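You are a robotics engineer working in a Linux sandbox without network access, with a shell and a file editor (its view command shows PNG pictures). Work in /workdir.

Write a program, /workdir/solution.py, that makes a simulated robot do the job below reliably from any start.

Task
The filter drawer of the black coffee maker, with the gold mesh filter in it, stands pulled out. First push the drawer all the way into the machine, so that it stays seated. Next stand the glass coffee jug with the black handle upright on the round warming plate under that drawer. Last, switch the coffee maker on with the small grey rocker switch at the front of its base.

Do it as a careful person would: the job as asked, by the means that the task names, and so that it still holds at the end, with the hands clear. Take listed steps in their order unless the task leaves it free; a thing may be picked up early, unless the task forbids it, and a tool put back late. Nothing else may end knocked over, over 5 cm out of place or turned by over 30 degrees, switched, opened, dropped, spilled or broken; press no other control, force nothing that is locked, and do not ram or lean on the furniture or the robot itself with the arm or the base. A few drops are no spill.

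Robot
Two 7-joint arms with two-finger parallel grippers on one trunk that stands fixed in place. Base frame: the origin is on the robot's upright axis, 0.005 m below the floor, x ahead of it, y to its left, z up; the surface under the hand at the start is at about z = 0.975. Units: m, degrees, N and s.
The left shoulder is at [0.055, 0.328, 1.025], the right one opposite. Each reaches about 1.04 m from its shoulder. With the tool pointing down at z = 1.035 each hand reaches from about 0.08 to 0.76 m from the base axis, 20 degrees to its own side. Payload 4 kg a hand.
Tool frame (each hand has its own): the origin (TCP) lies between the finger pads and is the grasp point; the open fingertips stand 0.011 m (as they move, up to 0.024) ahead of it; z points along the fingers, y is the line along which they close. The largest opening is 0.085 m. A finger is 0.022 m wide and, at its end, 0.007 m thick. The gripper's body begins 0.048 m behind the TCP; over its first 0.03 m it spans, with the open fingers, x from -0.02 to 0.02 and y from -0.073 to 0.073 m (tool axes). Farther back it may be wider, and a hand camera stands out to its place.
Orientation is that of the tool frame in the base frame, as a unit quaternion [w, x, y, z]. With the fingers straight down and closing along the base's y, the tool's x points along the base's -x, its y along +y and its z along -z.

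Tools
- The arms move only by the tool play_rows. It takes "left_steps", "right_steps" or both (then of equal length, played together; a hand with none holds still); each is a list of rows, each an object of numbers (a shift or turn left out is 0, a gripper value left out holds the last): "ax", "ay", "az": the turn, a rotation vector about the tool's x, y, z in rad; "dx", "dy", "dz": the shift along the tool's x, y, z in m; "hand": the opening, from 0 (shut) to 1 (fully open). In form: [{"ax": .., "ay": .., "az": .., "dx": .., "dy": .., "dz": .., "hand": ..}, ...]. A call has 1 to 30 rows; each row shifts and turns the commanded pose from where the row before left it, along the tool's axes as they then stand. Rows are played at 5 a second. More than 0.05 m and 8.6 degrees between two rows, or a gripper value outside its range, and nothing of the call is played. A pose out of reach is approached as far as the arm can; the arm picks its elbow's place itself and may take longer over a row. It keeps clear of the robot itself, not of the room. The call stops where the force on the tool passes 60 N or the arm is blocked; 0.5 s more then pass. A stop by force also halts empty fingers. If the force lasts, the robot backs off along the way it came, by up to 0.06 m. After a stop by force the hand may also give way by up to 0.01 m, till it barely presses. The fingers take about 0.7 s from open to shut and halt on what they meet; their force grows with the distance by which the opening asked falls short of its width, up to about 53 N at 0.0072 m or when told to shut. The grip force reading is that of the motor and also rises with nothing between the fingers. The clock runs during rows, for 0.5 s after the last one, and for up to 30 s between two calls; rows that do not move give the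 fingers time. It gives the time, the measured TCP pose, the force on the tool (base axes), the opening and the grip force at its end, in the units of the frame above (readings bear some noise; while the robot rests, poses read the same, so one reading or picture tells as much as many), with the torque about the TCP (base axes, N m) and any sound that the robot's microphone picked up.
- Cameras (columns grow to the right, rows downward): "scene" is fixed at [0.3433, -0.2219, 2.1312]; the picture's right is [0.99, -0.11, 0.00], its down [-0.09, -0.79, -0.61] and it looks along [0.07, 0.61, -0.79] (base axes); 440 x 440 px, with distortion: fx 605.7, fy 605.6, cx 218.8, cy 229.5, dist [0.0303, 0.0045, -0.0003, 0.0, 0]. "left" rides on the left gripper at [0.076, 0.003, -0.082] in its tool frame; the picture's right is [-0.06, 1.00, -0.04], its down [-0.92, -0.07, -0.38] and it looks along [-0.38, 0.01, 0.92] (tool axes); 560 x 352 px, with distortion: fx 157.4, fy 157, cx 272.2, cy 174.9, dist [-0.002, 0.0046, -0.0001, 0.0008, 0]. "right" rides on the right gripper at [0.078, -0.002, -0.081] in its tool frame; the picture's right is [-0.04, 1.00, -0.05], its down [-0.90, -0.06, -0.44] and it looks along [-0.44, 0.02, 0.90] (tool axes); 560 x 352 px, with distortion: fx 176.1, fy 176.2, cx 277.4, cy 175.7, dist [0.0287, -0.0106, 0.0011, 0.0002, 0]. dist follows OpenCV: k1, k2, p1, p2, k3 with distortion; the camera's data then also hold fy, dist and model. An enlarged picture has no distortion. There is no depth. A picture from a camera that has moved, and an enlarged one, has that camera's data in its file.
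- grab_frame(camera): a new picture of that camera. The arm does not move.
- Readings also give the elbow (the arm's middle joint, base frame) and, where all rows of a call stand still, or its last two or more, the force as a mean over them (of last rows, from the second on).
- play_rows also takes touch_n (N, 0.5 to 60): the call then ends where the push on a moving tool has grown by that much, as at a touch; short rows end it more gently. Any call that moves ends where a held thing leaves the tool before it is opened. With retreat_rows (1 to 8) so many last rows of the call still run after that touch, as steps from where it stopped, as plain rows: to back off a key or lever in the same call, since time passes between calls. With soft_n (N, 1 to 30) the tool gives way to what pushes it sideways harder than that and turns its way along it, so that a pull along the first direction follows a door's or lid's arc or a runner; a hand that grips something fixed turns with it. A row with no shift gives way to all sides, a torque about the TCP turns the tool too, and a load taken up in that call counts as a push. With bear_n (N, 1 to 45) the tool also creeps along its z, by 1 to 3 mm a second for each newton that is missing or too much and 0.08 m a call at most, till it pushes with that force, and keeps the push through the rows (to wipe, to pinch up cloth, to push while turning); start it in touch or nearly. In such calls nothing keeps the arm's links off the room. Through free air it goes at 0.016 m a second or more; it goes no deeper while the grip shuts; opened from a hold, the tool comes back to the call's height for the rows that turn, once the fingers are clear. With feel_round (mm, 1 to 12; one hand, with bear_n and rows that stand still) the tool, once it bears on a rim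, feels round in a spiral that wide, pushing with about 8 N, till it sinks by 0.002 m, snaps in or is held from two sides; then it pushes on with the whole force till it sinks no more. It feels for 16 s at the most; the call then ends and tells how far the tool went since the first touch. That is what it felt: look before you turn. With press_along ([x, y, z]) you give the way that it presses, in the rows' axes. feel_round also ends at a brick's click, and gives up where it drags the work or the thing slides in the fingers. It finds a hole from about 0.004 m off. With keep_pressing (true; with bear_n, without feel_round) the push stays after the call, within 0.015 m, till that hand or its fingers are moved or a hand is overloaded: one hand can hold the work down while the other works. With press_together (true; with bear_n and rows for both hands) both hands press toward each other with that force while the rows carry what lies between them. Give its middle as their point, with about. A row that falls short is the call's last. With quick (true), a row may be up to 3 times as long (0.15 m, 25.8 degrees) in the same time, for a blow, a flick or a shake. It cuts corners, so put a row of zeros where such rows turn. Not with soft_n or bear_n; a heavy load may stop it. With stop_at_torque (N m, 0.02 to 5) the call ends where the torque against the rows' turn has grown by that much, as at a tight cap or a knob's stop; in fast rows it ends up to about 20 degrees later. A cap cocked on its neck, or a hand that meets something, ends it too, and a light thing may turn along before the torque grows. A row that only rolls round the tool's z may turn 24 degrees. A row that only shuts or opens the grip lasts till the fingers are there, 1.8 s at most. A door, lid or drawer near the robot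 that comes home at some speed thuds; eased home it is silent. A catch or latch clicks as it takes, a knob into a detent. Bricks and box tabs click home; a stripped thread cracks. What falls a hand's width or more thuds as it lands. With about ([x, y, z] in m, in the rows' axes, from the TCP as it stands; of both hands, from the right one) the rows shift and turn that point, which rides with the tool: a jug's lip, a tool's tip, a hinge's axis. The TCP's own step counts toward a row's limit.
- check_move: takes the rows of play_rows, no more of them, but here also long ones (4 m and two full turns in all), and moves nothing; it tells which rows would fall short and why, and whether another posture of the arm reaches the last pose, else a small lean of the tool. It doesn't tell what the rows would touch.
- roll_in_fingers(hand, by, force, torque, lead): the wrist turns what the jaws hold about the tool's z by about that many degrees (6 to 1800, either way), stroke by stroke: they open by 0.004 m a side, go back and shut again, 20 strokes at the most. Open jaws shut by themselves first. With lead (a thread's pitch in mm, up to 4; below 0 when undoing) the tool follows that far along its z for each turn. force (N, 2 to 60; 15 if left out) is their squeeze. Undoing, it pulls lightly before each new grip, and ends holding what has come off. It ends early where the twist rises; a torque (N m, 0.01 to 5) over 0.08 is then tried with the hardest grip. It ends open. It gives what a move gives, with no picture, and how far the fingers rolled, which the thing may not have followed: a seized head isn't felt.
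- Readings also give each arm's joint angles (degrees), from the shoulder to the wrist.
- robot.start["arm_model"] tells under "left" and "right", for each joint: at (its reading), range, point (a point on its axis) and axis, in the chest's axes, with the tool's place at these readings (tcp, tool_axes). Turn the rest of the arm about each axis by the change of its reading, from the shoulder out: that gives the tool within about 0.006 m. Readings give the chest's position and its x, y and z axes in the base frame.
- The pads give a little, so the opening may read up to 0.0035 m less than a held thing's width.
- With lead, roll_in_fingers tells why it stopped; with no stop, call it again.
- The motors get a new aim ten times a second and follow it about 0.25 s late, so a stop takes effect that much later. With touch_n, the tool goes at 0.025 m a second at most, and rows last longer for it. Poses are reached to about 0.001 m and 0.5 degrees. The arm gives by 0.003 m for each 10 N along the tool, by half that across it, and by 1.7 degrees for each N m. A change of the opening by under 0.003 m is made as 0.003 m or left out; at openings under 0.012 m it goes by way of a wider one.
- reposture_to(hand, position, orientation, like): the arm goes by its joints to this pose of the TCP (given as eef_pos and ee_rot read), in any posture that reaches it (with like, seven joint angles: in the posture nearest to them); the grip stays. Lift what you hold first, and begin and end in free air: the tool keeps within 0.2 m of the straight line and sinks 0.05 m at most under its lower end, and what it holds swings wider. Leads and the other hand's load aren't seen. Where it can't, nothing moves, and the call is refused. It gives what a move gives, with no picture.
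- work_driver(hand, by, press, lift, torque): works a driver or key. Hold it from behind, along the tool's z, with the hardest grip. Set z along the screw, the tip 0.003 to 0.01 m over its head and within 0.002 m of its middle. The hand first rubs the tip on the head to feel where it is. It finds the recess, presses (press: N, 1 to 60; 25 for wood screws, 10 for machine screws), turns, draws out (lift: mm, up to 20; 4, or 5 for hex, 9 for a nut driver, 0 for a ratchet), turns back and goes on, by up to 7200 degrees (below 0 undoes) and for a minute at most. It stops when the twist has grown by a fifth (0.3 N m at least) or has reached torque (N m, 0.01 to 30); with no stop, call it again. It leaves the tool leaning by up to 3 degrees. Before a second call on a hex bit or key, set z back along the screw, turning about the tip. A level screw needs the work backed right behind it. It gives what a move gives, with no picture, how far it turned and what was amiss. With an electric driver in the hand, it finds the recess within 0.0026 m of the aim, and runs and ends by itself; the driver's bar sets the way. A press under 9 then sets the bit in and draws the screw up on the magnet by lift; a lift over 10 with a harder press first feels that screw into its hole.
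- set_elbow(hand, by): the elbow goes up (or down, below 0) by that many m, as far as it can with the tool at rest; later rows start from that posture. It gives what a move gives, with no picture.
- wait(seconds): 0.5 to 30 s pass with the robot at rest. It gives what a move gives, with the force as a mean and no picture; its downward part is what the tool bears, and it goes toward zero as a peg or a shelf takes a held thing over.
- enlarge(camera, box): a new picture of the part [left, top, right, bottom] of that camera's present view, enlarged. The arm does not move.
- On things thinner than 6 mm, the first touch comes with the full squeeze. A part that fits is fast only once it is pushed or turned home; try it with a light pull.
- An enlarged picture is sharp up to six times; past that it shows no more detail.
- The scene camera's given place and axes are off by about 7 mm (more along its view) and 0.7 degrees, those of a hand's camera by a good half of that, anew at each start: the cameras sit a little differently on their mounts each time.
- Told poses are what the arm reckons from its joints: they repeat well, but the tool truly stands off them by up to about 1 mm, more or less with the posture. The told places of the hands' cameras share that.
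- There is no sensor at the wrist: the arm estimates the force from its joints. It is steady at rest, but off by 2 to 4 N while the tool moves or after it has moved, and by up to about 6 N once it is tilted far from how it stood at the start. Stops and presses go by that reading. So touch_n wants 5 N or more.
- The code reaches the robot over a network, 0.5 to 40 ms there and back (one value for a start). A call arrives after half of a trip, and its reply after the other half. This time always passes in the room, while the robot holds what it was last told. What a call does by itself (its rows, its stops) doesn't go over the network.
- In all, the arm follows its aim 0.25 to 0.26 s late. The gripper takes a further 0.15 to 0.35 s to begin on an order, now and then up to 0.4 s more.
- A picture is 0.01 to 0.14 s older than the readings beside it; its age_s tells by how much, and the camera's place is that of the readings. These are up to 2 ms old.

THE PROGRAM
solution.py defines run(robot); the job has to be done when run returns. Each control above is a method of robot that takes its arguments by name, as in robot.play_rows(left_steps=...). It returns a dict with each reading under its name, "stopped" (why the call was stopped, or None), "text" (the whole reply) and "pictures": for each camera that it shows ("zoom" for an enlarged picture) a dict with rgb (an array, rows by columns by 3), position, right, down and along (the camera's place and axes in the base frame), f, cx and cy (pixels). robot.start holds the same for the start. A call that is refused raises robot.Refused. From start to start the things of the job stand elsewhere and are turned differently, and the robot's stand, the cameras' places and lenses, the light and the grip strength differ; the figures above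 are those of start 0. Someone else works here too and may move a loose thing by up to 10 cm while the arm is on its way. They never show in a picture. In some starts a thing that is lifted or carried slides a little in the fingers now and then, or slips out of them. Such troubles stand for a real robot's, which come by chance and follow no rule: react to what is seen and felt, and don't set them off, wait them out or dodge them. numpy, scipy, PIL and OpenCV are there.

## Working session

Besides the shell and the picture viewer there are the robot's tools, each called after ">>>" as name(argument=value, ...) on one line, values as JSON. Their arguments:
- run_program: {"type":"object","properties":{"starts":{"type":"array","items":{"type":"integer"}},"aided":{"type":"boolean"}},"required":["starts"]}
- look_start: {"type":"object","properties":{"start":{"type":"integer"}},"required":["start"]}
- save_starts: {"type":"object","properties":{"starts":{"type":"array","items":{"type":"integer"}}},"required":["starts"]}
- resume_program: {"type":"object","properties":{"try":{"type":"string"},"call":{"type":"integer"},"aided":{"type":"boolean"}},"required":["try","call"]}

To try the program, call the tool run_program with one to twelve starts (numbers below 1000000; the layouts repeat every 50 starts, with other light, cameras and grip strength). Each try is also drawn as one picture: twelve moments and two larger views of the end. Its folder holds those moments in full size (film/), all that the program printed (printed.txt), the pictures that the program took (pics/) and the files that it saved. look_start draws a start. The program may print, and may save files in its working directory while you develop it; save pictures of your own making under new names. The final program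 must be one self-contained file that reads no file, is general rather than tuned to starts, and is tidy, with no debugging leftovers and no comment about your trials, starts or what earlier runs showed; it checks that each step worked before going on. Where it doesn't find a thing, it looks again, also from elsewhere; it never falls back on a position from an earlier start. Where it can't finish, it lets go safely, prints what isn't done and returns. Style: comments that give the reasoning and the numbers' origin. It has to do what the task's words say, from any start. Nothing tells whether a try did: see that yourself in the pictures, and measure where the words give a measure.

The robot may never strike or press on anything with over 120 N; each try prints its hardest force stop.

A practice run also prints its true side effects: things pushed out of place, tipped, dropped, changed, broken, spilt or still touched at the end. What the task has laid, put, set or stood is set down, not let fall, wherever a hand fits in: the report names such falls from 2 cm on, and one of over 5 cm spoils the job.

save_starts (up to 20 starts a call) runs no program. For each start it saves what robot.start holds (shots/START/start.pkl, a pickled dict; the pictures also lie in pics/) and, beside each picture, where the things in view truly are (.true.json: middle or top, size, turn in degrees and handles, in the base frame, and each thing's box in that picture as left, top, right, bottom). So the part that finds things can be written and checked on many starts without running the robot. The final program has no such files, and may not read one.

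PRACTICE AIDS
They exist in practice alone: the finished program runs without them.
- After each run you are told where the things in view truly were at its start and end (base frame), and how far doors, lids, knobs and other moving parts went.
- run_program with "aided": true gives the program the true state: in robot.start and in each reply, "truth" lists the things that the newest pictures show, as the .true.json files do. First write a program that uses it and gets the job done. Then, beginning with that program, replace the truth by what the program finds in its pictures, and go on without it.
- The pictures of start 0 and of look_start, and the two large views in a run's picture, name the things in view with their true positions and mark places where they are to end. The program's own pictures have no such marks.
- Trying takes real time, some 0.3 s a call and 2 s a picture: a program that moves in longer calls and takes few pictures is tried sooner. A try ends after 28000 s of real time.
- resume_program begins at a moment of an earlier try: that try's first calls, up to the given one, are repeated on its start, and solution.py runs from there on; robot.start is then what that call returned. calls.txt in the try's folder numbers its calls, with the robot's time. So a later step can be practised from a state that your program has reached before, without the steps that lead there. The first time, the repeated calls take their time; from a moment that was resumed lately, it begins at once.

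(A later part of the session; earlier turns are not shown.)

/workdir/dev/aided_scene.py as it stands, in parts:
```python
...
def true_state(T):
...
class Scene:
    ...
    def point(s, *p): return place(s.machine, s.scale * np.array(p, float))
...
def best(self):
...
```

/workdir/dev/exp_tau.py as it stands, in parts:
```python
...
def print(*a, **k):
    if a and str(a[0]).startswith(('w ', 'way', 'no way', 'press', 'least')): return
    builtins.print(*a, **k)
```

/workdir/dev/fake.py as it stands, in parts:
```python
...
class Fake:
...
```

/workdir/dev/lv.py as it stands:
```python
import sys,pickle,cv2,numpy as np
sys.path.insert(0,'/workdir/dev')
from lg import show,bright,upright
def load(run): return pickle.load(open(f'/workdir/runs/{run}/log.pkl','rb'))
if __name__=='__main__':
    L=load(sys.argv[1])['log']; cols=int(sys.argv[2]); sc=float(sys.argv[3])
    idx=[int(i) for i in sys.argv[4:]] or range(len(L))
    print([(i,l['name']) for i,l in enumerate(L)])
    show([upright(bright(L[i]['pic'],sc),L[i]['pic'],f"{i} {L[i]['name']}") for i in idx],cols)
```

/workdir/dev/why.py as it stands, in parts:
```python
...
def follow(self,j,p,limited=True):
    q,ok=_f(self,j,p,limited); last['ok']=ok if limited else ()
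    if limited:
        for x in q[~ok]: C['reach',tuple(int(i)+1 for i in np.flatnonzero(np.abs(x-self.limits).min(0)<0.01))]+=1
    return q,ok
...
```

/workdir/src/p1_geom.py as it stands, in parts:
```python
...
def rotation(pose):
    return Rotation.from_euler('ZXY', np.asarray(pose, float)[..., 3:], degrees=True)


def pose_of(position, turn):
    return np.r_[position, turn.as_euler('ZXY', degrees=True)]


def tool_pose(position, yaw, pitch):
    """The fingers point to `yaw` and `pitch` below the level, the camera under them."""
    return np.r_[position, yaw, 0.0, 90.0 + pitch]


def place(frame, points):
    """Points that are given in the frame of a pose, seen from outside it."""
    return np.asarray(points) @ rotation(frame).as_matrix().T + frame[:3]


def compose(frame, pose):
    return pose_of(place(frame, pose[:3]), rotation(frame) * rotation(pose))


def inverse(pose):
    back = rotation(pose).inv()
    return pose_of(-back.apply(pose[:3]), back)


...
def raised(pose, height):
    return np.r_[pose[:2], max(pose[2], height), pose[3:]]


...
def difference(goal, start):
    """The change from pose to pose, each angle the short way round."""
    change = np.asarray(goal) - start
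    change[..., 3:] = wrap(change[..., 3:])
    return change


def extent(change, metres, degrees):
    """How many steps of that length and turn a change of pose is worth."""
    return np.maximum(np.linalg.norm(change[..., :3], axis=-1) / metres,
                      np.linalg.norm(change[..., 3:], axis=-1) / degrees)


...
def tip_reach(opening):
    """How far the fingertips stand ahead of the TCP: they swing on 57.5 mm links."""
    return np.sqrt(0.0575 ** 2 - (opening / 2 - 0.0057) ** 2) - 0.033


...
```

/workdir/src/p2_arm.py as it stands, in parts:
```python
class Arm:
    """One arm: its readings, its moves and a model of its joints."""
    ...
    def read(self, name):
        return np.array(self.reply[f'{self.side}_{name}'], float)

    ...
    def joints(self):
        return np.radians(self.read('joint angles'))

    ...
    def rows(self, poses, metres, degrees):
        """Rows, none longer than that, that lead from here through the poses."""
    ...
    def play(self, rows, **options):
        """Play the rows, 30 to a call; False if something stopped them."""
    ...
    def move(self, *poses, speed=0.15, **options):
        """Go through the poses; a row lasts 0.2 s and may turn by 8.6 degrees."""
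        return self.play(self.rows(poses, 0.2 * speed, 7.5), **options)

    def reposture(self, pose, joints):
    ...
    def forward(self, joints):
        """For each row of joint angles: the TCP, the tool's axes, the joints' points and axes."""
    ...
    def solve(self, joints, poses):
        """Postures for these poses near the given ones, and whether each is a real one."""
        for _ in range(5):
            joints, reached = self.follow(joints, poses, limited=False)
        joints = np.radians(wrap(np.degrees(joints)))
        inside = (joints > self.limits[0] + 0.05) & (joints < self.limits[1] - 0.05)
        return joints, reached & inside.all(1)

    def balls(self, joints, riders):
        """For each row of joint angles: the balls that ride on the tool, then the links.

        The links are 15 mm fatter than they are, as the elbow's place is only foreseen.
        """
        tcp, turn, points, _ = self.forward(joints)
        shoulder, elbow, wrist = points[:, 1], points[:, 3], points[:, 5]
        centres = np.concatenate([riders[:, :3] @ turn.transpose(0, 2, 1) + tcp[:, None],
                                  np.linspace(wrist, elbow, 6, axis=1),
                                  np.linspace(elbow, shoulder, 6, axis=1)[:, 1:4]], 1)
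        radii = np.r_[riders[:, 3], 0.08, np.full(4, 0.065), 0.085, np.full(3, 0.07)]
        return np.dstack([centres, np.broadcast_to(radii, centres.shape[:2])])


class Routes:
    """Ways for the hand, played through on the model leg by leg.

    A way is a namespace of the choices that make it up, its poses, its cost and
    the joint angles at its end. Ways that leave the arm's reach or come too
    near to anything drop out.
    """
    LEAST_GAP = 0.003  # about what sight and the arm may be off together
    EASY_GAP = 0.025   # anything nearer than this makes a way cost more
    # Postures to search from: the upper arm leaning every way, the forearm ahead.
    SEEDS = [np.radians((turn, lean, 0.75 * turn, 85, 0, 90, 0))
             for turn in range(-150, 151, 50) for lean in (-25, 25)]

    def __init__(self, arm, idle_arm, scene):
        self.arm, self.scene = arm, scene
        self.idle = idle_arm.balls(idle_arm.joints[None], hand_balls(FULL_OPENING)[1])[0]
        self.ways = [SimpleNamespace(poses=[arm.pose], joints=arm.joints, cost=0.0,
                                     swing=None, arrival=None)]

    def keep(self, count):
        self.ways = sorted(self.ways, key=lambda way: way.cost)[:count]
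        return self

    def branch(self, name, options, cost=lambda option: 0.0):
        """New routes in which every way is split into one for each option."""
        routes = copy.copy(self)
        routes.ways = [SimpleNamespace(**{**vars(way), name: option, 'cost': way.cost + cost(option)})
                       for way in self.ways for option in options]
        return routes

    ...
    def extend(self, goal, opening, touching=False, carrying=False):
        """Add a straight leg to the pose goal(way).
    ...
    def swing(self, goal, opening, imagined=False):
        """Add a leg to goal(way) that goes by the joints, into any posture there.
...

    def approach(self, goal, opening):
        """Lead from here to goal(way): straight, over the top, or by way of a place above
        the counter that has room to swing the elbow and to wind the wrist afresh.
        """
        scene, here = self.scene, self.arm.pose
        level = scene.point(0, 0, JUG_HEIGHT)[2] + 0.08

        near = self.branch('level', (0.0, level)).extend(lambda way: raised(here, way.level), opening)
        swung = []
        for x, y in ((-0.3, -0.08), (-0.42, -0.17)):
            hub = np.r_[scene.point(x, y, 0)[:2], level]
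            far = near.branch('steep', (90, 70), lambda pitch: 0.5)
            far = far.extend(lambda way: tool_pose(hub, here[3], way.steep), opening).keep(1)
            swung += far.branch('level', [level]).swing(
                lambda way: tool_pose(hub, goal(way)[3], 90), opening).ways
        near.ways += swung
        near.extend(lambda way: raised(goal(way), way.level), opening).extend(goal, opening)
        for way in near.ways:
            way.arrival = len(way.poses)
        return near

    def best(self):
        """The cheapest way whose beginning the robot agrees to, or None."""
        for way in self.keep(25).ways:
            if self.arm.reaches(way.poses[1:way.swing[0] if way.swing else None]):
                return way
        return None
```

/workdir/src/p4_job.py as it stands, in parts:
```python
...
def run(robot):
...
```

```bash
cd /workdir && python3 - <<'E'
import sys; sys.path.insert(0,'/workdir/dev')
from fake import S,np
from lv import load
import types
D=load('018_start0'); m,k,*_=S.true_state(D['log'][3]['T']); R=S.rotation(m).inv()
for i,t in list(enumerate(D['tr']))[-33:-2]:
    w=t['w']; c=S.place(S.inverse(m),S.place(t['pose'],[(x,y*w/2,S.tip_reach(w)) for x in(-.011,.011) for y in(-1,1)]))/k*1000
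    c=c[np.argsort(c[:,2])]; T=t['T']; sw=T['coffee maker switch']
    print(i,c[1].round(1),c[2].round(1),'w%.1f'%(w*1e3),R.apply(-t['F']).round(1),sw['now'],(S.place(S.inverse(m),sw['pivot'])/k*1000).round(),T['coffee maker']['tilt'] if 'coffee maker' in T else '',t['heard'] or '')
for run in('018_start13','018_start0'):
  D=load(run); a=S.Arm(types.SimpleNamespace(start=D['start']),'left')
  for i,t in enumerate(D['tr']):
    if len(t['rows'])<4: continue
    q=t['q0'][None]; p=t['pose0']; best=(9,0)
    for r in t['rows']:
        g=lambda *k:[r.get(x,0) for x in k]
        p=S.compose(p,S.pose_of(g('dx','dy','dz'),S.Rotation.from_rotvec(g('ax','ay','az')))); q,ok=a.follow(q,p[None])
        e=S.extent(S.difference(p,t['pose']),0.02,5)
        if e<best[0]: best=(e,q)
    q=best[1]; de=(a.forward(t['q'][None])[2][0,3]-a.forward(q)[2][0,3])*1e3
    if np.abs(de).max()>8: print(run[-2:],i,len(t['rows']),np.degrees(t['q0']).round(),np.degrees(t['q']).round(),np.degrees(t['q']-q[0]).round(),de.round())
E
```

```text
101 [-138.4   -3.6   54.7] [-110.9   29.2   80.3] w44.7 [-2.4 -2.3  1.2] -12.0 [-94.   0.  22.] 0 
102 [-133.8   -2.4   56.7] [-112.    28.3   77. ] w36.7 [-0.7 -1.3 -0.4] -12.0 [-94.   0.  22.] 0 
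103 [-107.8   -1.8   27.6] [-86.   28.9  47.9] w36.7 [-2.  -1.4  1.6] -12.0 [-94.   0.  22.] 0 
104 [-106.8   -1.7   28.2] [-85.   29.   48.5] w36.7 [-1.2 -0.9 -0.2] -12.0 [-94.   0.  22.] 0 
105 [-106.7   -1.6   26.9] [-84.9  29.1  47.2] w36.7 [-2.  -1.1  0.8] -12.0 [-94.   0.  22.] 0 
106 [-106.7   -1.6   25.8] [-84.9  29.1  46.1] w36.7 [-2.1 -0.6  0.9] -12.0 [-94.   0.  22.] 0 
107 [-106.7   -2.8   24.8] [-85.   28.   45.1] w36.7 [-2.3 -2.5  0.5] -12.0 [-94.   0.  22.] 0 
108 [-108.1   -2.4   23.4] [-86.3  28.3  43.7] w36.7 [-2.  -2.3  0.7] -12.0 [-94.   0.  22.] 0 
109 [-107.2   -1.6   23.5] [-85.4  29.1  43.8] w36.7 [-0.5 -1.3  1.3] -12.0 [-94.   0.  22.] 0 
110 [-107.3   -1.6   22.2] [-85.5  29.1  42.5] w36.7 [-1.8 -1.1  0.2] -12.0 [-94.   0.  22.] 0 
111 [-107.3   -1.5   21.2] [-85.5  29.2  41.5] w36.7 [-1.6 -0.2  1.3] -12.0 [-94.   0.  22.] 0 
112 [-107.1   -1.6   20.8] [-85.4  29.1  41.2] w36.7 [-1.4 -0.8  0.8] -12.0 [-94.   0.  22.] 0 
113 [-107.3   -1.7   20.6] [-85.2  29.1  41.4] w37.2 [-0.5 -0.7 -1.5] -12.0 [-94.   0.  22.] 0 
114 [-107.3   -1.9   20.3] [-85.2  28.9  41.2] w37.2 [-0.4 -0.4 -2.9] -12.0 [-94.   0.  22.] 0 
115 [-107.3   -1.9   20.3] [-85.2  28.9  41.2] w37.2 [-0.3 -0.4 -2.9] -12.0 [-94.   0.  22.] 0 
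116 [-107.2   -1.9   20.2] [-85.2  28.9  41.2] w37.2 [-2.4 -0.5 -3.7] -12.0 [-94.   0.  22.] 0 
117 [-107.4   -1.9   20. ] [-85.2  28.9  41.1] w37.5 [-1.9 -0.4 -5.1] -12.0 [-94.   0.  22.] 0 
118 [-107.4   -1.9   19.9] [-85.2  28.9  41.1] w37.5 [-1.4 -0.2 -6.7] -12.0 [-94.   0.  22.] 0 
119 [-107.4   -1.9   19.8] [-85.3  28.9  41.1] w37.5 [-1.1  0.  -8.1] -12.0 [-94.   0.  22.] 0 
120 [-107.4   -1.5   19.8] [-85.4  29.3  41.2] w37.5 [-0.6  0.  -9.5] -12.0 [-94.   0.  22.] 0 
121 [-104.7   -0.6   22. ] [-85.2  29.2  41.4] w34.0 [ -1.9   0.5 -12.5] -12.0 [-94.   0.  22.] 0 
122 [-104.4   -0.6   22.5] [-85.3  29.1  41.3] w33.5 [  2.1   0.9 -11.4] -12.0 [-94.   0.  22.] 0 
123 [-101.6    0.6   25. ] [-85.3  29.3  41.2] w29.5 [  0.2   0.7 -12.5] -12.0 [-94.   0.  22.] 0 
124 [-101.5    0.6   25.2] [-85.3  29.3  41.2] w29.3 [  2.6   1.5 -12.7] -12.0 [-94.   1.  22.] 0 
125 [-101.     1.5   28.4] [-88.1  29.1  41.6] w24.8 [-1.5 -0.9 -2.1] 12.0 [-94.   1.  22.] 0 
126 [-99.4   2.4  28.3] [-86.4  30.   41.3] w24.8 [ 0.3  0.5 -0.2] 12.0 [-94.   1.  22.] 0 
127 [-96.9   3.5  32. ] [-87.8  29.6  41.4] w19.2 [ 0.1 -1.8 -1.7] 12.0 [-93.   1.  22.] 0 
128 [-96.7   3.7  32.3] [-87.9  29.7  41.3] w18.7 [ 2.7 -1.   0.1] 12.0 [-93.   1.  22.] 0 
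129 [-99.1   2.8  30.7] [-86.3  30.3  43.6] w24.5 [-1.8 -1.5  1.6] 12.0 [-93.   1.  22.] 0 
130 [-97.5   2.5  37.6] [-84.7  30.   50.5] w24.5 [-1.6 -1.5  1.5] 12.0 [-93.   1.  22.] 0 
131 [-132.6    2.7   74.3] [-119.8   30.2   87.2] w24.5 [-2.7 -2.   1.5] 12.0 [-93.   1.  22.] 0 
13 92 10 [ -96.    3. -106.   77.    3.  104.  142.] [-112.   29. -167.  110.   48.   94.  102.] [-6. -4.  0. -3. -4. -3.  5.] [-11. -31.  14.]
13 98 10 [  9. -29.  -7. 128.  34.  51. 121.] [ 54. -24.  56. 121.  34.  30. 163.] [  7.  -4.   2.   0.  13.   3. -12.] [ -1.  33. -11.]
13 99 4 [ 54. -24.  56. 121.  34.  30. 163.] [ 59. -29.  52. 112.  37.  44. 159.] [ 4. -3.  0.  0.  6.  2. -5.] [  2.  23. -10.]
13 101 12 [ 59. -29.  52. 112.  37.  44. 159.] [113. -30.  98.  88.  47.  45. 155.] [-1. -4. -6.  0.  8.  3. -6.] [  6.  23. -12.]
t0 57 6 [ -91.  -47.  -20.   89.  -46.   96. -154.] [-131.  -18.  -77.   61.  -24.  117. -148.] [-1. -3.  5.  0. -4.  2.  4.] [ 15. -13.  -6.]
t0 59 4 [-131.  -18.  -77.   61.  -24.  117. -148.] [ -99.  -30.  -44.   90.  -35.   95. -143.] [-3. -2.  0.  0. -2.  1.  2.] [ 12. -10.  -6.]
t0 60 5 [ -43.    4.  -42.   74.    3.  103. -151.] [ -41.   13.  -32.   70.    7.   99. -143.] [ 5. -1.  8. -0. -2. -0.  2.] [  2. -11.   1.]
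```

```bash
cd /workdir && cat > dev/null0.py <<'E'
import sys; sys.path.insert(0,'/workdir/dev')
from fake import S,np
from lv import load
import types
for run in sys.argv[1:]:
  D=load(run); a=S.Arm(types.SimpleNamespace(start=D['start']),'left')
  for i,t in enumerate(D['tr']):
    q=t['q0'][None]; p=t['pose0']; best=(9,0)
    for r in t['rows']:
        g=lambda *k:[r.get(x,0) for x in k]
        p=S.compose(p,S.pose_of(g('dx','dy','dz'),S.Rotation.from_rotvec(g('ax','ay','az')))); q,ok=a.follow(q,p[None])
        e=S.extent(S.difference(p,t['pose']),0.02,5)
        if e<best[0]: best=(e,q)
    q=best[1]; tcp,turn,pts,ax=a.forward(q)
    J=np.concatenate([np.cross(ax,tcp[:,None]-pts),ax],2)[0].T; n=np.linalg.svd(J)[2][-1]
    d=np.degrees(t['q']-q[0])@n; n*=np.sign(d)
    if abs(d)>1.5: print(run[-2:],i,len(t['rows']),np.degrees(t['q']).round(),'%.1f'%abs(d),n.round(1))
E
python3 dev/null0.py 018_start13 018_start0
```

```text
13 68 7 [ -99.  -41.  -36.   81.  -48.   88. -160.] 2.4 [-0.5 -0.3  0.2  0.  -0.5  0.4  0.4]
13 73 7 [-121.  -17.  -69.   67.  -28.  103. -148.] 1.8 [-0.4 -0.4  0.3  0.  -0.5  0.3  0.5]
13 76 5 [-165.  -38.  -99.   48.  -42.  117. -152.] 4.8 [ 0.1 -0.2  0.7 -0.  -0.5  0.2  0.3]
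13 81 12 [-144.  -23. -113.   73.  -21.   97.  -83.] 2.1 [-0.3  0.3 -0.7  0.   0.4 -0.2 -0.3]
13 82 12 [-140.   -2. -122.   89.   -2.   90.  -10.] 3.7 [ 0.7 -0.   0.7 -0.  -0.1  0.   0. ]
13 90 4 [-138.   -2. -119.   80.   -2.   99.   -9.] 3.2 [ 0.7 -0.1  0.7 -0.  -0.1  0.   0.1]
13 91 4 [-121.    2. -127.   77.    1.  104.  -34.] 5.2 [ 0.7  0.   0.7 -0.   0.  -0.  -0. ]
13 92 10 [-112.   29. -167.  110.   48.   94.  102.] 8.4 [-0.8 -0.  -0.2  0.  -0.2 -0.4  0.4]
13 98 10 [ 54. -24.  56. 121.  34.  30. 163.] 19.9 [ 0.4 -0.2  0.2  0.   0.6  0.1 -0.6]
13 99 4 [ 59. -29.  52. 112.  37.  44. 159.] 9.5 [ 0.5 -0.3  0.1  0.   0.6  0.2 -0.6]
13 101 12 [113. -30.  98.  88.  47.  45. 155.] 12.4 [-0.1 -0.3 -0.5  0.   0.6  0.2 -0.5]
t0 22 1 [-102.  -21.  -45.   90.  -52.   77. -125.] 1.6 [-0.7 -0.2 -0.2 -0.  -0.4  0.4  0.3]
t0 57 6 [-131.  -18.  -77.   61.  -24.  117. -148.] 7.9 [-0.1 -0.4  0.6  0.  -0.5  0.2  0.5]
t0 58 3 [-131.  -18.  -77.   61.  -24.  117. -148.] 1.8 [-0.2 -0.4  0.6  0.  -0.5  0.2  0.5]
t0 59 4 [ -99.  -30.  -44.   90.  -35.   95. -143.] 4.6 [-0.6 -0.3  0.   0.  -0.4  0.3  0.5]
t0 60 5 [ -41.   13.  -32.   70.    7.   99. -143.] 9.9 [ 0.5 -0.1  0.8  0.  -0.2 -0.   0.2]
t0 65 9 [-45.  -2. -37.  93.  -1.  89. -83.] 1.6 [-0.7  0.  -0.7 -0.  -0.   0.   0. ]
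t0 86 12 [ 42.  -4.  44. 110.  30.  24. 145.] 2.5 [-0.7  0.1 -0.6 -0.  -0.2 -0.   0.2]
t0 97 4 [ 40. -12.  34. 112.  40.  34. 136.] 1.8 [-0.7  0.1 -0.5 -0.  -0.4 -0.2  0.3]
t0 101 15 [ 22.   4.  50. 118. -49.  28. 139.] 4.4 [-0.7 -0.  -0.7 -0.   0.1 -0.1 -0.1]
t0 103 2 [ 20.  11.  49. 118. -65.  29. 153.] 2.8 [ 0.6  0.1  0.7  0.  -0.2  0.2  0.2]
t0 132 15 [ 44.  -6.  40. 102.  21.  51. 149.] 1.9 [ 0.7 -0.1  0.6  0.   0.2  0.  -0.2]
```

```bash
cd /workdir && cat > dev/exp_null.py <<'E'

import pickle
def run(robot):
    arm = Arm(robot, 'left'); rng = np.random.default_rng(1); D = []
    arm.move(raised(arm.pose, 1.26))
    for n in range(3000):
        goal = tool_pose(rng.uniform((0.25, 0.0, 1.22), (0.5, 0.3, 1.3)), rng.uniform(-70, 30), rng.uniform(15, 90))
        goal[4] = rng.choice([0, 0, 1]) * rng.uniform(-40, 40)
        q = arm.joints[None]; p0 = arm.pose; good = True
        for t in np.linspace(0, 1, 20)[1:]:
            q, ok = arm.follow(q, (p0 + t * difference(goal, p0))[None]); e = arm.forward(q)[2][0]
            if not ok[0] or e[3, 1] > 0.4 or e[5, 1] > 0.44 or e[3, 1] < -0.05 or e[3, 2] < 1.2: good = False; break
        if not good: continue
        q0 = arm.joints; sp = rng.choice([1, 1, 0.5]); rows = arm.rows([goal], 0.03 * sp, 7.5 * sp)[:30]
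        if arm.play(rows): D.append(dict(q0=q0, pose0=p0, rows=rows, q=arm.joints, pose=arm.pose))
        if rng.random() < 0.2:
            q0, p0 = arm.joints, arm.pose; arm.play([{'dx': 0}] * 8); D.append(dict(q0=q0, pose0=p0, rows=[{'dx': 0}] * 8, q=arm.joints, pose=arm.pose))
        if len(D) > 160: break
    pickle.dump(dict(start=robot.start, tr=D), open('log.pkl', 'wb'))
E
cat src/p0_head.py src/p1_geom.py src/p2_arm.py dev/exp_null.py > solution.py
```

```text
(no output)
```

>>> run_program(starts=[0], aided=true)

```text
start 0: the program ran to its end; ended at 5 s after 2 calls; force stops 0; side effects: none; picture: runs/019_start0/film.png
truly, at the start (base frame, m): filter drawer middle [0.543, 0.438, 1.231], slid to 0.114 (shut 0.0, open 0.133); coffee carafe middle [0.377, 0.472, 1.05], turned 63.0 degrees; warming plate top [0.683, 0.438, 1.018], turned -90.0 degrees; coffee maker switch middle [0.587, 0.438, 0.996], turned to -12.0 degrees (shut -12.0, open 12.0); floral pot lid middle [0.455, 0.136, 1.085], turned -90.0 degrees; mesh coffee filter middle [0.566, 0.438, 1.246], turned -90.0 degrees; glass turntable plate middle [0.471, -0.109, 1.047], turned -90.0 degrees; glass turntable plate middle [0.471, -0.105, 1.036], turned -90.0 degrees; plastic bowl lid middle [0.661, -0.4, 1.116], turned 90.0 degrees; stemless wine glass middle [0.66, -0.27, 1.038], turned -90.0 degrees; water tank middle [0.685, 0.315, 1.119], turned -90.0 degrees; dish rack middle [0.64, -0.518, 1.054], turned -90.0 degrees; round storage lid middle [0.606, -0.59, 1.068], turned -90.0 degrees; wooden drain board middle [0.646, -0.516, 0.981], turned -90.0 degrees; baking sheet middle [0.471, -0.008, 1.016], turned -89.0 degrees; drying mat middle [0.497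, -0.026, 0.978], turned -90.0 degrees
truly, at the end (base frame, m): filter drawer middle [0.543, 0.438, 1.231], slid to 0.114 (shut 0.0, open 0.133); coffee carafe middle [0.377, 0.472, 1.05], turned 63.0 degrees; warming plate top [0.683, 0.438, 1.018], turned -90.0 degrees; coffee maker switch middle [0.587, 0.438, 0.996], turned to -12.0 degrees (shut -12.0, open 12.0); mesh coffee filter middle [0.566, 0.438, 1.246], turned -90.0 degrees; floral pot lid middle [0.455, 0.136, 1.085], turned -90.0 degrees; glass turntable plate middle [0.471, -0.109, 1.047], turned -90.0 degrees; glass turntable plate middle [0.471, -0.105, 1.036], turned -90.0 degrees; plastic bowl lid middle [0.661, -0.4, 1.116], turned 90.0 degrees; stemless wine glass middle [0.66, -0.27, 1.038], turned -90.0 degrees; water tank middle [0.685, 0.315, 1.119], turned -90.0 degrees; dish rack middle [0.64, -0.518, 1.054], turned -90.0 degrees; round storage lid middle [0.606, -0.59, 1.068], turned -90.0 degrees; wooden drain board middle [0.646, -0.516, 0.981], turned -90.0 degrees; baking sheet middle [0.471, -0.008, 1.016], turned -89.0 degrees; drying mat middle [0.497, -0.026, 0.978], turned -90.0 degrees
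truly, parts that move: filter drawer slides from 0 (shut) to 133 (open) mm: 114 at the start, 114 to 114 on the way, 114 at the end; coffee maker switch turns from -12 (shut) to 12 (open) degrees: -12 at the start, -12 to -12 on the way, -12 at the end
```

```bash
cd /workdir && cut -c1-300 runs/019_start0/calls.txt; python3 - <<'E'
p='/workdir/dev/exp_null.py'; s=open(p).read()
s=s.replace("rng.uniform(-70, 30)","rng.uniform(-50, 60)").replace("e[3, 1] < -0.05","e[3, 1] < -0.1")
s=s.replace("    for n in range(3000):\n","    home, qh, miss = arm.pose, arm.joints, 0\n    for n in range(3000):\n        miss += 1\n        if miss > 25 or n % 60 == 59:\n            arm.move(raised(home, 1.26)); arm.reposture(home, qh); miss = 0\n")
s=s.replace("        if not good: continue\n","        if not good: continue\n        miss = 0\n").replace("    pickle.dump","    print(len(D), n)\n    pickle.dump")
open(p,'w').write(s)
E
cat src/p0_head.py src/p1_geom.py src/p2_arm.py dev/exp_null.py > solution.py; cd /tmp; OMP_NUM_THREADS=1 timeout 200 python3 - <<'E'
import sys; sys.path.insert(0,'/workdir/dev'); sys.path.insert(0,'/workdir')
import fake, solution
solution.run(fake.Fake(0))
E
```

```text
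1 1.6 s play_rows
2 4.8 s play_rows
161 248
```

>>> run_program(starts=[0], aided=true)

```text
start 0: the program ran to its end; ended at 397 s after 172 calls; force stops 0; side effects: none; picture: runs/020_start0/film.png
truly, at the start (base frame, m): filter drawer middle [0.543, 0.438, 1.231], slid to 0.114 (shut 0.0, open 0.133); coffee carafe middle [0.377, 0.472, 1.05], turned 63.0 degrees; warming plate top [0.683, 0.438, 1.018], turned -90.0 degrees; coffee maker switch middle [0.587, 0.438, 0.996], turned to -12.0 degrees (shut -12.0, open 12.0); floral pot lid middle [0.455, 0.136, 1.085], turned -90.0 degrees; mesh coffee filter middle [0.566, 0.438, 1.246], turned -90.0 degrees; glass turntable plate middle [0.471, -0.109, 1.047], turned -90.0 degrees; glass turntable plate middle [0.471, -0.105, 1.036], turned -90.0 degrees; plastic bowl lid middle [0.661, -0.4, 1.116], turned 90.0 degrees; stemless wine glass middle [0.66, -0.27, 1.038], turned -90.0 degrees; water tank middle [0.685, 0.315, 1.119], turned -90.0 degrees; dish rack middle [0.64, -0.518, 1.054], turned -90.0 degrees; round storage lid middle [0.606, -0.59, 1.068], turned -90.0 degrees; wooden drain board middle [0.646, -0.516, 0.981], turned -90.0 degrees; baking sheet middle [0.471, -0.008, 1.016], turned -89.0 degrees; drying mat middle [0.497, -0.026, 0.978], turned -90.0 degrees
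truly, at the end (base frame, m): filter drawer middle [0.543, 0.438, 1.231], slid to 0.114 (shut 0.0, open 0.133); coffee carafe middle [0.377, 0.472, 1.05], turned 63.0 degrees; warming plate top [0.683, 0.438, 1.018], turned -90.0 degrees; coffee maker switch middle [0.587, 0.438, 0.996], turned to -12.0 degrees (shut -12.0, open 12.0); floral pot lid middle [0.455, 0.136, 1.085], turned -90.0 degrees; glass turntable plate middle [0.471, -0.109, 1.047], turned -90.0 degrees; glass turntable plate middle [0.471, -0.105, 1.036], turned -90.0 degrees; baking sheet middle [0.471, -0.008, 1.016], turned -89.0 degrees; baking sheet middle [0.471, -0.004, 1.004], turned -90.0 degrees; plastic bowl lid middle [0.661, -0.4, 1.116], turned 90.0 degrees; baking sheet middle [0.471, 0.0, 0.991], turned -92.0 degrees; stemless wine glass middle [0.66, -0.27, 1.038], turned -90.0 degrees; drying mat middle [0.497, -0.026, 0.978], turned -90.0 degrees; dish rack middle [0.64, -0.518, 1.054], turned -90.0 degrees; round storage lid middle [0.606, -0.59, 1.068], turned -90.0 degrees; wooden drain board middle [0.646, -0.516, 0.981], turned -90.0 degrees
truly, parts that move: filter drawer slides from 0 (shut) to 133 (open) mm: 114 at the start, 114 to 114 on the way, 114 at the end; coffee maker switch turns from -12 (shut) to 12 (open) degrees: -12 at the start, -12 to -12 on the way, -12 at the end
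161 258
```

```bash
cd /workdir && cat > dev/null1.py <<'E'
import sys; sys.path.insert(0,'/workdir/dev')
from fake import S,np
from lv import load
import types
from scipy.optimize import minimize
D=load('020_start0'); a=S.Arm(types.SimpleNamespace(start=D['start']),'left')
TR=D['tr']+[t for r in('018_start0','018_start13') for t in load(r)['tr'] if len(t['rows'])>3]
P=[];K=[]
for t in TR:
    p=t['pose0']; ps=[]
    for r in t['rows']:
        g=lambda *k:[r.get(x,0) for x in k]
        p=S.compose(p,S.pose_of(g('dx','dy','dz'),S.Rotation.from_rotvec(g('ax','ay','az')))); ps.append(p)
    if S.extent(S.difference(p,t['pose']),0.005,2)<1: P.append(ps); K.append(t)
n=np.array([len(p) for p in P]); P=np.array([p+[p[-1]]*(30-len(p)) for p in P]); Q0=np.array([t['q0'] for t in K]); Q1=np.array([t['q'] for t in K])
still=np.array([np.abs(t['pose0']-p[-1])[:3].max()<1e-6 for t,p in zip(K,P)])
print('still drift',np.degrees(np.abs(Q1-Q0)[still].max(1)).round(1))
def sim(weights=lambda q,d:np.ones_like(q),push=lambda q:0*q):
    q=Q0.copy(); feat=[]
    for s in range(30):
        g=(n>s)&~still
        if not g.any(): break
        j=q[g]; want=S.rotation(P[g,s]).as_matrix()
        for it in range(4):
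            tcp,turn,pts,ax=a.forward(j); e=np.c_[P[g,s,:3]-tcp,0.5*np.cross(turn,want,axis=1).sum(2)]
            E=np.concatenate([np.cross(ax,tcp[:,None]-pts),ax],2); w=np.ones_like(j); z=push(j)*(it==0)
            for _ in range(2):
                Ew=E*w[...,None]; d=z+(Ew@np.linalg.solve(E.transpose(0,2,1)@Ew+2e-4*np.eye(6),(e-(z[:,None]@E)[:,0])[...,None]))[...,0]
                m=np.clip(j+np.clip(d,-.4,.4),*a.limits); w=weights(j,d)*(m!=j)
            j=m
        q[g]=j
    return q
def err(q): return np.linalg.norm(a.forward(q)[2][:,3]-a.forward(Q1)[2][:,3],axis=1)[~still]*1e3
def rep(name,q): e=err(q); print(name,np.percentile(e,[50,75,90,97,100]).round(1),e.mean().round(2))
rep('plain',sim())
mid=a.limits.mean(0); half=np.ptp(a.limits,axis=0)/2
def fit(name,f,x0):
    r=minimize(lambda x:err(sim(**f(x))).mean(),x0,method='Nelder-Mead',options=dict(maxfev=90)); rep(name+str(r.x.round(4)),sim(**f(r.x)))
if __name__=='__main__':
  fit('margin',lambda x:dict(push=lambda q:-x[0]*np.sign(q-mid)*np.maximum(0,np.abs(q-mid)-half+x[1])),[0.1,0.7])
  fit('power',lambda x:dict(push=lambda q:-x[0]*np.sign(q-mid)*np.abs((q-mid)/half)**x[1]),[0.05,6])
  fit('wln',lambda x:dict(weights=lambda q,d:1/(1+x[0]*np.abs((q-mid)/half)**x[1]*(d*(q-mid)>0))),[5,6])
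  fit('w',lambda x:dict(weights=lambda q,d:np.ones_like(q)*np.r_[1,x[0],x[1],1,x[2],x[3],x[4]]),[1,1,1,1,1])
E
OMP_NUM_THREADS=1 timeout 550 python3 dev/null1.py
```

```text
still drift [0.2 0.1 0.2 0.1 0.1 0.5 0.1 0.2 0.1 0.1 0.2 0.2 0.1 0.1 0.2 0.2 0.1 0.2 0.1 0.2 0.2 0.1 0.1 0.2 0.  0.1 0.6 0.1 0.1]
plain [  4.6  21.8  41.3  68.9 180.9] 16.05
margin[0.17  0.356] [  6.9  17.6  33.6  61.  180.8] 14.61
power[ 0.068 10.617] [  8.1  17.6  32.3  62.3 179.8] 14.97
wln[ 0.408 14.064] [  4.6  22.9  41.1  69.2 180.6] 15.95
w[0.832 1.098 1.224 1.203 1.044] [  4.4  20.6  38.8  65.9 188.1] 15.71
```

```bash
cd /workdir && OMP_NUM_THREADS=1 python3 - <<'E'
import sys; sys.path.insert(0,'/workdir/dev')
from null1 import *
q=sim(); e=np.linalg.norm(a.forward(q)[2][:,3]-a.forward(Q1)[2][:,3],axis=1)*1e3
o=np.argsort(-e); f=lambda x:' '.join('%4d'%v for v in np.degrees(x).round())
for i in list(o[:44:2])+list(o[60:140:8]):
    print('%3d n%2d'%(e[i],n[i]),f(Q0[i]),'|',f(q[i]),'|',f(Q1[i]-q[i]),'|',(a.forward(Q1[i:i+1])[2][0,3]).round(2))
E
```

```text
still drift [0.2 0.1 0.2 0.1 0.1 0.5 0.1 0.2 0.1 0.1 0.2 0.2 0.1 0.1 0.2 0.2 0.1 0.2 0.1 0.2 0.2 0.1 0.1 0.2 0.  0.1 0.6 0.1 0.1]
plain [  4.6  21.8  41.3  68.9 180.9] 16.05
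180 n10  -42  -26  -13  126  -85   50  -88 |  -62  -64  -19  125  -57   52 -145 |  -26   -7   13    1  -13   30   15 | [ 0.04 -0.07  1.16]
 95 n19  -98  -58  -33   89  -50   94 -172 |  -66  -38  -29   83  -47  101 -126 |  -17   -6    6    0  -12   14   11 | [0.02 0.04 1.32]
 69 n 7  -67  -17  -47   75  -25  104 -142 |  -64  -53  -14   98  -39   95 -154 |   11    3   -4    0    8   -7  -10 | [-0.14  0.08  1.3 ]
 64 n 7  -84  -46  -14  105  -62  118 -123 | -113  -47  -33   78  -63  108 -149 |   10    5   -7    0   10  -10   -6 | [0.12 0.06 1.34]
 48 n 9  -51  -44  -42   86  -40   92 -172 |  -80  -28  -48   85  -25   94 -175 |   -8   -5    3    0   -7    4    8 | [0.04 0.1  1.37]
 44 n17  -38  -34  -32  116  -49   34 -145 |  -93  -12  -96   69  -14  106 -169 |    1   -6   13    0   -8    3    8 | [0.05 0.19 1.42]
 43 n12  -84  -47   -9  110  -58  117 -155 | -107  -28  -56   67  -45  110 -143 |    7    5   -5    0    8   -6   -6 | [0.08 0.16 1.41]
 41 n 4  -64  -26  -31  109  -66   94 -121 |  -65  -39  -27   98  -53   97 -125 |    8    2    0    0    4   -6   -5 | [-0.08  0.12  1.36]
 40 n 7  -95  -40  -55   61  -60  109 -159 |  -71  -40  -52   73  -49  117 -145 |    5    4   -5    0    6   -5   -5 | [-0.05  0.1   1.36]
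 39 n 4 -115  -34  -86   49   -4  118 -168 |  -77  -35  -58   68  -19   98 -175 |   -4   -5    6    0   -7    3    6 | [0.01 0.06 1.34]
 34 n10    9  -29   -7  128   34   51  121 |   47  -20   55  120   21   28  175 |    7   -4    2    0   13    3  -12 | [-0.03  0.47  1.41]
 33 n 4  -14  -14   -9  121  -82   40  -75 |  -21  -19  -12   95  -40   73 -129 |  -12   -1   -6    0   -5    4    5 | [-0.07  0.25  1.42]
 31 n 7  -54  -29  -46   94  -42   72 -147 |  -88  -21  -63   71  -25   86 -168 |   -5   -4    3    0   -7    3    5 | [0.06 0.15 1.41]
 28 n 8 -108  -24  -71   70  -28  113 -153 |  -61  -41  -44  101  -34   61 -126 |    4    3   -2    0    6   -3   -6 | [-0.09  0.11  1.35]
 27 n12  -49   -7  -57   71  -17   98 -146 |  -95  -56  -36   89  -46   90 -175 |   -4   -2    3    0   -3    4    3 | [ 0.11 -0.03  1.24]
 27 n10  -63  -37  -57   70  -42  102 -173 |  -29  -55   -7  128  -35   44 -131 |   -4   -1    1    0   -5    3    5 | [-0.23  0.14  1.26]
 25 n 4   54  -24   56  121   34   30  163 |   54  -27   51  112   32   42  164 |    4   -3    0    0    6    2   -5 | [-0.04  0.51  1.39]
 24 n 7  -70  -37  -50   69  -43  104 -175 |  -30  -42   -8  116  -48   53 -113 |    5    0    1    0    4   -3   -4 | [-0.2   0.22  1.34]
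 22 n 5  -62  -35  -18   92  -41  112 -152 |  -60  -44  -24  105  -52   87 -133 |    4    2   -1   -1    3   -3   -3 | [-0.1   0.09  1.33]
 20 n 8  -31  -26    1  110  -55   71 -103 |  -53  -46  -40   86  -43   94 -169 |    3    2   -2   -1    3   -2   -3 | [-0.13  0.11  1.32]
 20 n 6  -91  -47  -20   89  -46   96 -154 | -130  -15  -82   61  -20  116 -152 |   -1   -3    5    0   -4    2    4 | [0.14 0.22 1.42]
 20 n16  -65  -38  -52   86  -35   77 -176 |  -46  -36  -50   93  -17   71 -138 |   -3   -2    2    0   -4    1    4 | [-0.12  0.13  1.35]
  7 n 5  -89  -47  -33   92  -47   94 -156 |  -82  -45  -37   81  -42  117 -162 |   -1   -1    1    0    0    0    1 | [0.01 0.03 1.31]
  5 n16 -124  -16  -90   61  -18  118 -155 |  -47  -53   -5  115  -50   87 -128 |   -1    0    1    1   -1    1    1 | [-0.17  0.08  1.28]
  4 n 4  -84  -45  -10  106  -54   97 -122 |  -98  -49  -16   89  -51  102 -148 |   -1    0    0    0    0    0    0 | [0.1  0.01 1.3 ]
  3 n 7 -156  -32  -95   65  -45   92 -147 | -121  -16  -70   67  -27  103 -148 |    0   -1    1    0   -1    0    1 | [0.12 0.22 1.43]
  3 n 6  -93  -38  -52   65  -62  114 -176 |  -74  -30  -31  106  -71  100 -137 |   -1    0    0    1   -1    0    1 | [-0.    0.12  1.39]
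  2 n 7 -112  -16  -63   79  -46   74 -135 |  -91  -47  -19   89  -46   96 -154 |    0    0    0    0    0    0    0 | [0.06 0.02 1.31]
  2 n 4  112  -30   99   90   48   43  154 |  101  -26   87   90   42   48  158 |    0    0    0    0    1    0   -1 | [0.11 0.51 1.4 ]
  1 n 8 -123  -22  -75   63  -53  111 -159 | -121  -27  -80   64  -44  106 -133 |    0    0    0    0    0    0    0 | [0.15 0.16 1.4 ]
  1 n15   25    1   52  118  -45   27  136 |   42   -6   39  103   21   51  148 |    2    0    2    0    0    0    1 | [0.04 0.36 1.44]
  1 n 7  -46  -46  -38   93  -49   75 -160 |  -52  -29  -37   85  -28   86 -143 |    0    0    1    1    0    0    0 | [-0.08  0.17  1.39]
```

```bash
cd /workdir && OMP_NUM_THREADS=1 timeout 550 python3 - <<'E'
import sys; sys.path.insert(0,'/workdir/dev')
from null1 import *
room=lambda q:half-np.abs(q-mid)
for m in (0.2,0.3,0.45):
  for g in (0.15,0.3,0.6,1.2): rep(f'push {m} {g}',sim(push=lambda q:-g*np.sign(q-mid)*np.maximum(0,m-room(q))))
for m in (0.2,0.35,0.6):
  for p in (1,2): rep(f'wln {m} {p}',sim(weights=lambda q,d:np.where(d*(q-mid)>0,np.clip(room(q)/m,0.01,1)**p,1)))
# least room along the plain path against the error
lr=[]
q=sim(); e=np.linalg.norm(a.forward(q)[2][:,3]-a.forward(Q1)[2][:,3],axis=1)*1e3
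for i in range(len(n)):
    j=Q0[i][None]; r=[room(j)[0]]
    for s in range(n[i]): j,_=a.follow(j,P[i,s][None]); r.append(room(j)[0])
    lr.append(np.degrees(np.min(r,0)))
lr=np.array(lr)
for lo,hi in ((-9,1),(1,5),(5,10),(10,15),(15,20),(20,30),(30,99)):
    g=(lr.min(1)>lo)&(lr.min(1)<=hi)&~still; print(lo,hi,g.sum(),np.percentile(e[g],[10,50,90,100]).round())
E
```

```text
still drift [0.2 0.1 0.2 0.1 0.1 0.5 0.1 0.2 0.1 0.1 0.2 0.2 0.1 0.1 0.2 0.2 0.1 0.2 0.1 0.2 0.2 0.1 0.1 0.2 0.  0.1 0.6 0.1 0.1]
plain [  4.6  21.8  41.3  68.9 180.9] 16.05
push 0.2 0.15 [  5.9  20.3  38.5  66.1 180.9] 15.44
push 0.2 0.3 [  7.   20.2  33.8  61.6 180.9] 14.96
push 0.2 0.6 [  7.2  19.8  34.4  62.7 180.9] 15.01
push 0.2 1.2 [  7.6  20.7  36.4  73.  180.9] 15.56
push 0.3 0.15 [  7.5  19.4  34.9  61.4 180.9] 15.18
push 0.3 0.3 [  8.1  18.3  31.2  62.6 180.9] 14.99
push 0.3 0.6 [  8.4  19.8  41.4  71.2 180.8] 16.59
push 0.3 1.2 [ 12.7  28.1  45.3  94.  338.6] 22.48
push 0.45 0.15 [  8.   18.7  31.3  60.2 180.8] 15.03
push 0.45 0.3 [  7.8  23.9  37.4  56.6 180.8] 16.65
push 0.45 0.6 [ 14.5  30.5  51.1 104.6 338.5] 24.06
push 0.45 1.2 [ 21.2  42.4  71.6 123.9 338.5] 30.98
wln 0.2 1 [  4.9  22.5  40.6  68.7 180.9] 16.01
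wln 0.2 2 [  6.4  21.7  37.2  64.4 180.9] 16.05
wln 0.35 1 [  5.2  23.5  39.   66.1 180.8] 16.05
wln 0.35 2 [  6.7  22.1  41.3  62.6 180.8] 16.36
wln 0.6 1 [  6.   21.8  39.1  63.1 180.8] 16.22
wln 0.6 2 [ 11.1  25.7  44.5  71.3 180.7] 19.29
-9 1 53 [ 2.  7. 45. 68.]
1 5 22 [  2.  12.  70. 170.]
5 10 14 [ 1.  5. 27. 32.]
10 15 17 [ 1.  4. 26. 69.]
15 20 16 [  1.   5.  32. 181.]
20 30 19 [ 1.  2. 10. 41.]
30 99 6 [ 1.  3. 13. 20.]
```

```bash
cd /workdir && python3 - <<'E'
p='src/p2_arm.py'; s=open(p).read()
s=s.replace('''        """Postures for these poses near the given ones, and whether each is a real one."""
''','''        """Postures for these poses near the given ones, and whether each is a real one."""
        _, turn, _, axes = self.forward(joints)
        twist = (rotation(poses) * Rotation.from_matrix(turn).inv()).as_rotvec()
        joints = joints + np.outer((twist * axes[:, 6]).sum(1), np.eye(7)[6])  # the last joint first
''')
s=s.replace('''        The links are 15 mm fatter than they are, as the elbow's place is only foreseen.
''','''        The robot picks the elbow's place itself, so the links swell by up to 4 cm toward it.
''')
s=s.replace("radii = np.r_[riders[:, 3], 0.08, np.full(4, 0.065), 0.085, np.full(3, 0.07)]","radii = np.r_[riders[:, 3], 0.075, 0.065, 0.07, 0.075, 0.085, 0.11, 0.09, 0.08, 0.07]")
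s=s.replace('''    # Postures to search from: the upper arm leaning every way, the forearm ahead.
    SEEDS = [np.radians((turn, lean, 0.75 * turn, 85, 0, 90, 0))
             for turn in range(-150, 151, 50) for lean in (-25, 25)]
''','''    # Postures to search from: the forearm ahead, the upper arm leaning to either side or not.
    SEEDS = [np.radians((turn, lean, turn, 85, -lean * turn / 90, 90, 0))
             for turn, leans in ((-90, (12, 24, 36)), (90, (12, 24, 36)), (0, (20,)))
             for lean in np.r_[leans, np.negative(leans)]]
''')
a=s.index("        near = self.branch('level'"); b=s.index("    def best(self)")
s=s[:a]+'''        # The hand rises and sinks not at all, plumb, or slanting along its fingers.
        near = self.branch('rise', ((0.0, 0.0), (level, 0.0), (level, 1.0)))
        near.extend(lambda way: raised(here, *way.rise), opening)
        swung = []
        for x, y in ((-0.3, -0.08), (-0.42, -0.17)):
            hub = np.r_[scene.point(x, y, 0)[:2], level]
            far = near.branch('steep', (90, 70), lambda pitch: 0.5)
            far = far.extend(lambda way: tool_pose(hub, here[3], way.steep), opening).keep(1)
            swung += far.branch('rise', ((level, 0.0), (level, 1.0))).swing(
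                lambda way: tool_pose(hub, goal(way)[3], 90), opening).ways
        near.ways += swung
        near.extend(lambda way: raised(goal(way), *way.rise), opening).extend(goal, opening)
        for way in near.ways:
            way.arrival = len(way.poses), way.joints
        return near

'''+s[b:]
open(p,'w').write(s)
print(s[s.index("    def approach"):s.index("    def best(self)")])
E
```

```text
    def approach(self, goal, opening):
        """Lead from here to goal(way): straight, over the top, or by way of a place above
        the counter that has room to swing the elbow and to wind the wrist afresh.
        """
        scene, here = self.scene, self.arm.pose
        level = scene.point(0, 0, JUG_HEIGHT)[2] + 0.08

        # The hand rises and sinks not at all, plumb, or slanting along its fingers.
        near = self.branch('rise', ((0.0, 0.0), (level, 0.0), (level, 1.0)))
        near.extend(lambda way: raised(here, *way.rise), opening)
        swung = []
        for x, y in ((-0.3, -0.08), (-0.42, -0.17)):
            hub = np.r_[scene.point(x, y, 0)[:2], level]
            far = near.branch('steep', (90, 70), lambda pitch: 0.5)
            far = far.extend(lambda way: tool_pose(hub, here[3], way.steep), opening).keep(1)
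            swung += far.branch('rise', ((level, 0.0), (level, 1.0))).swing(
                lambda way: tool_pose(hub, goal(way)[3], 90), opening).ways
        near.ways += swung
        near.extend(lambda way: raised(goal(way), *way.rise), opening).extend(goal, opening)
        for way in near.ways:
            way.arrival = len(way.poses), way.joints
        return near
```

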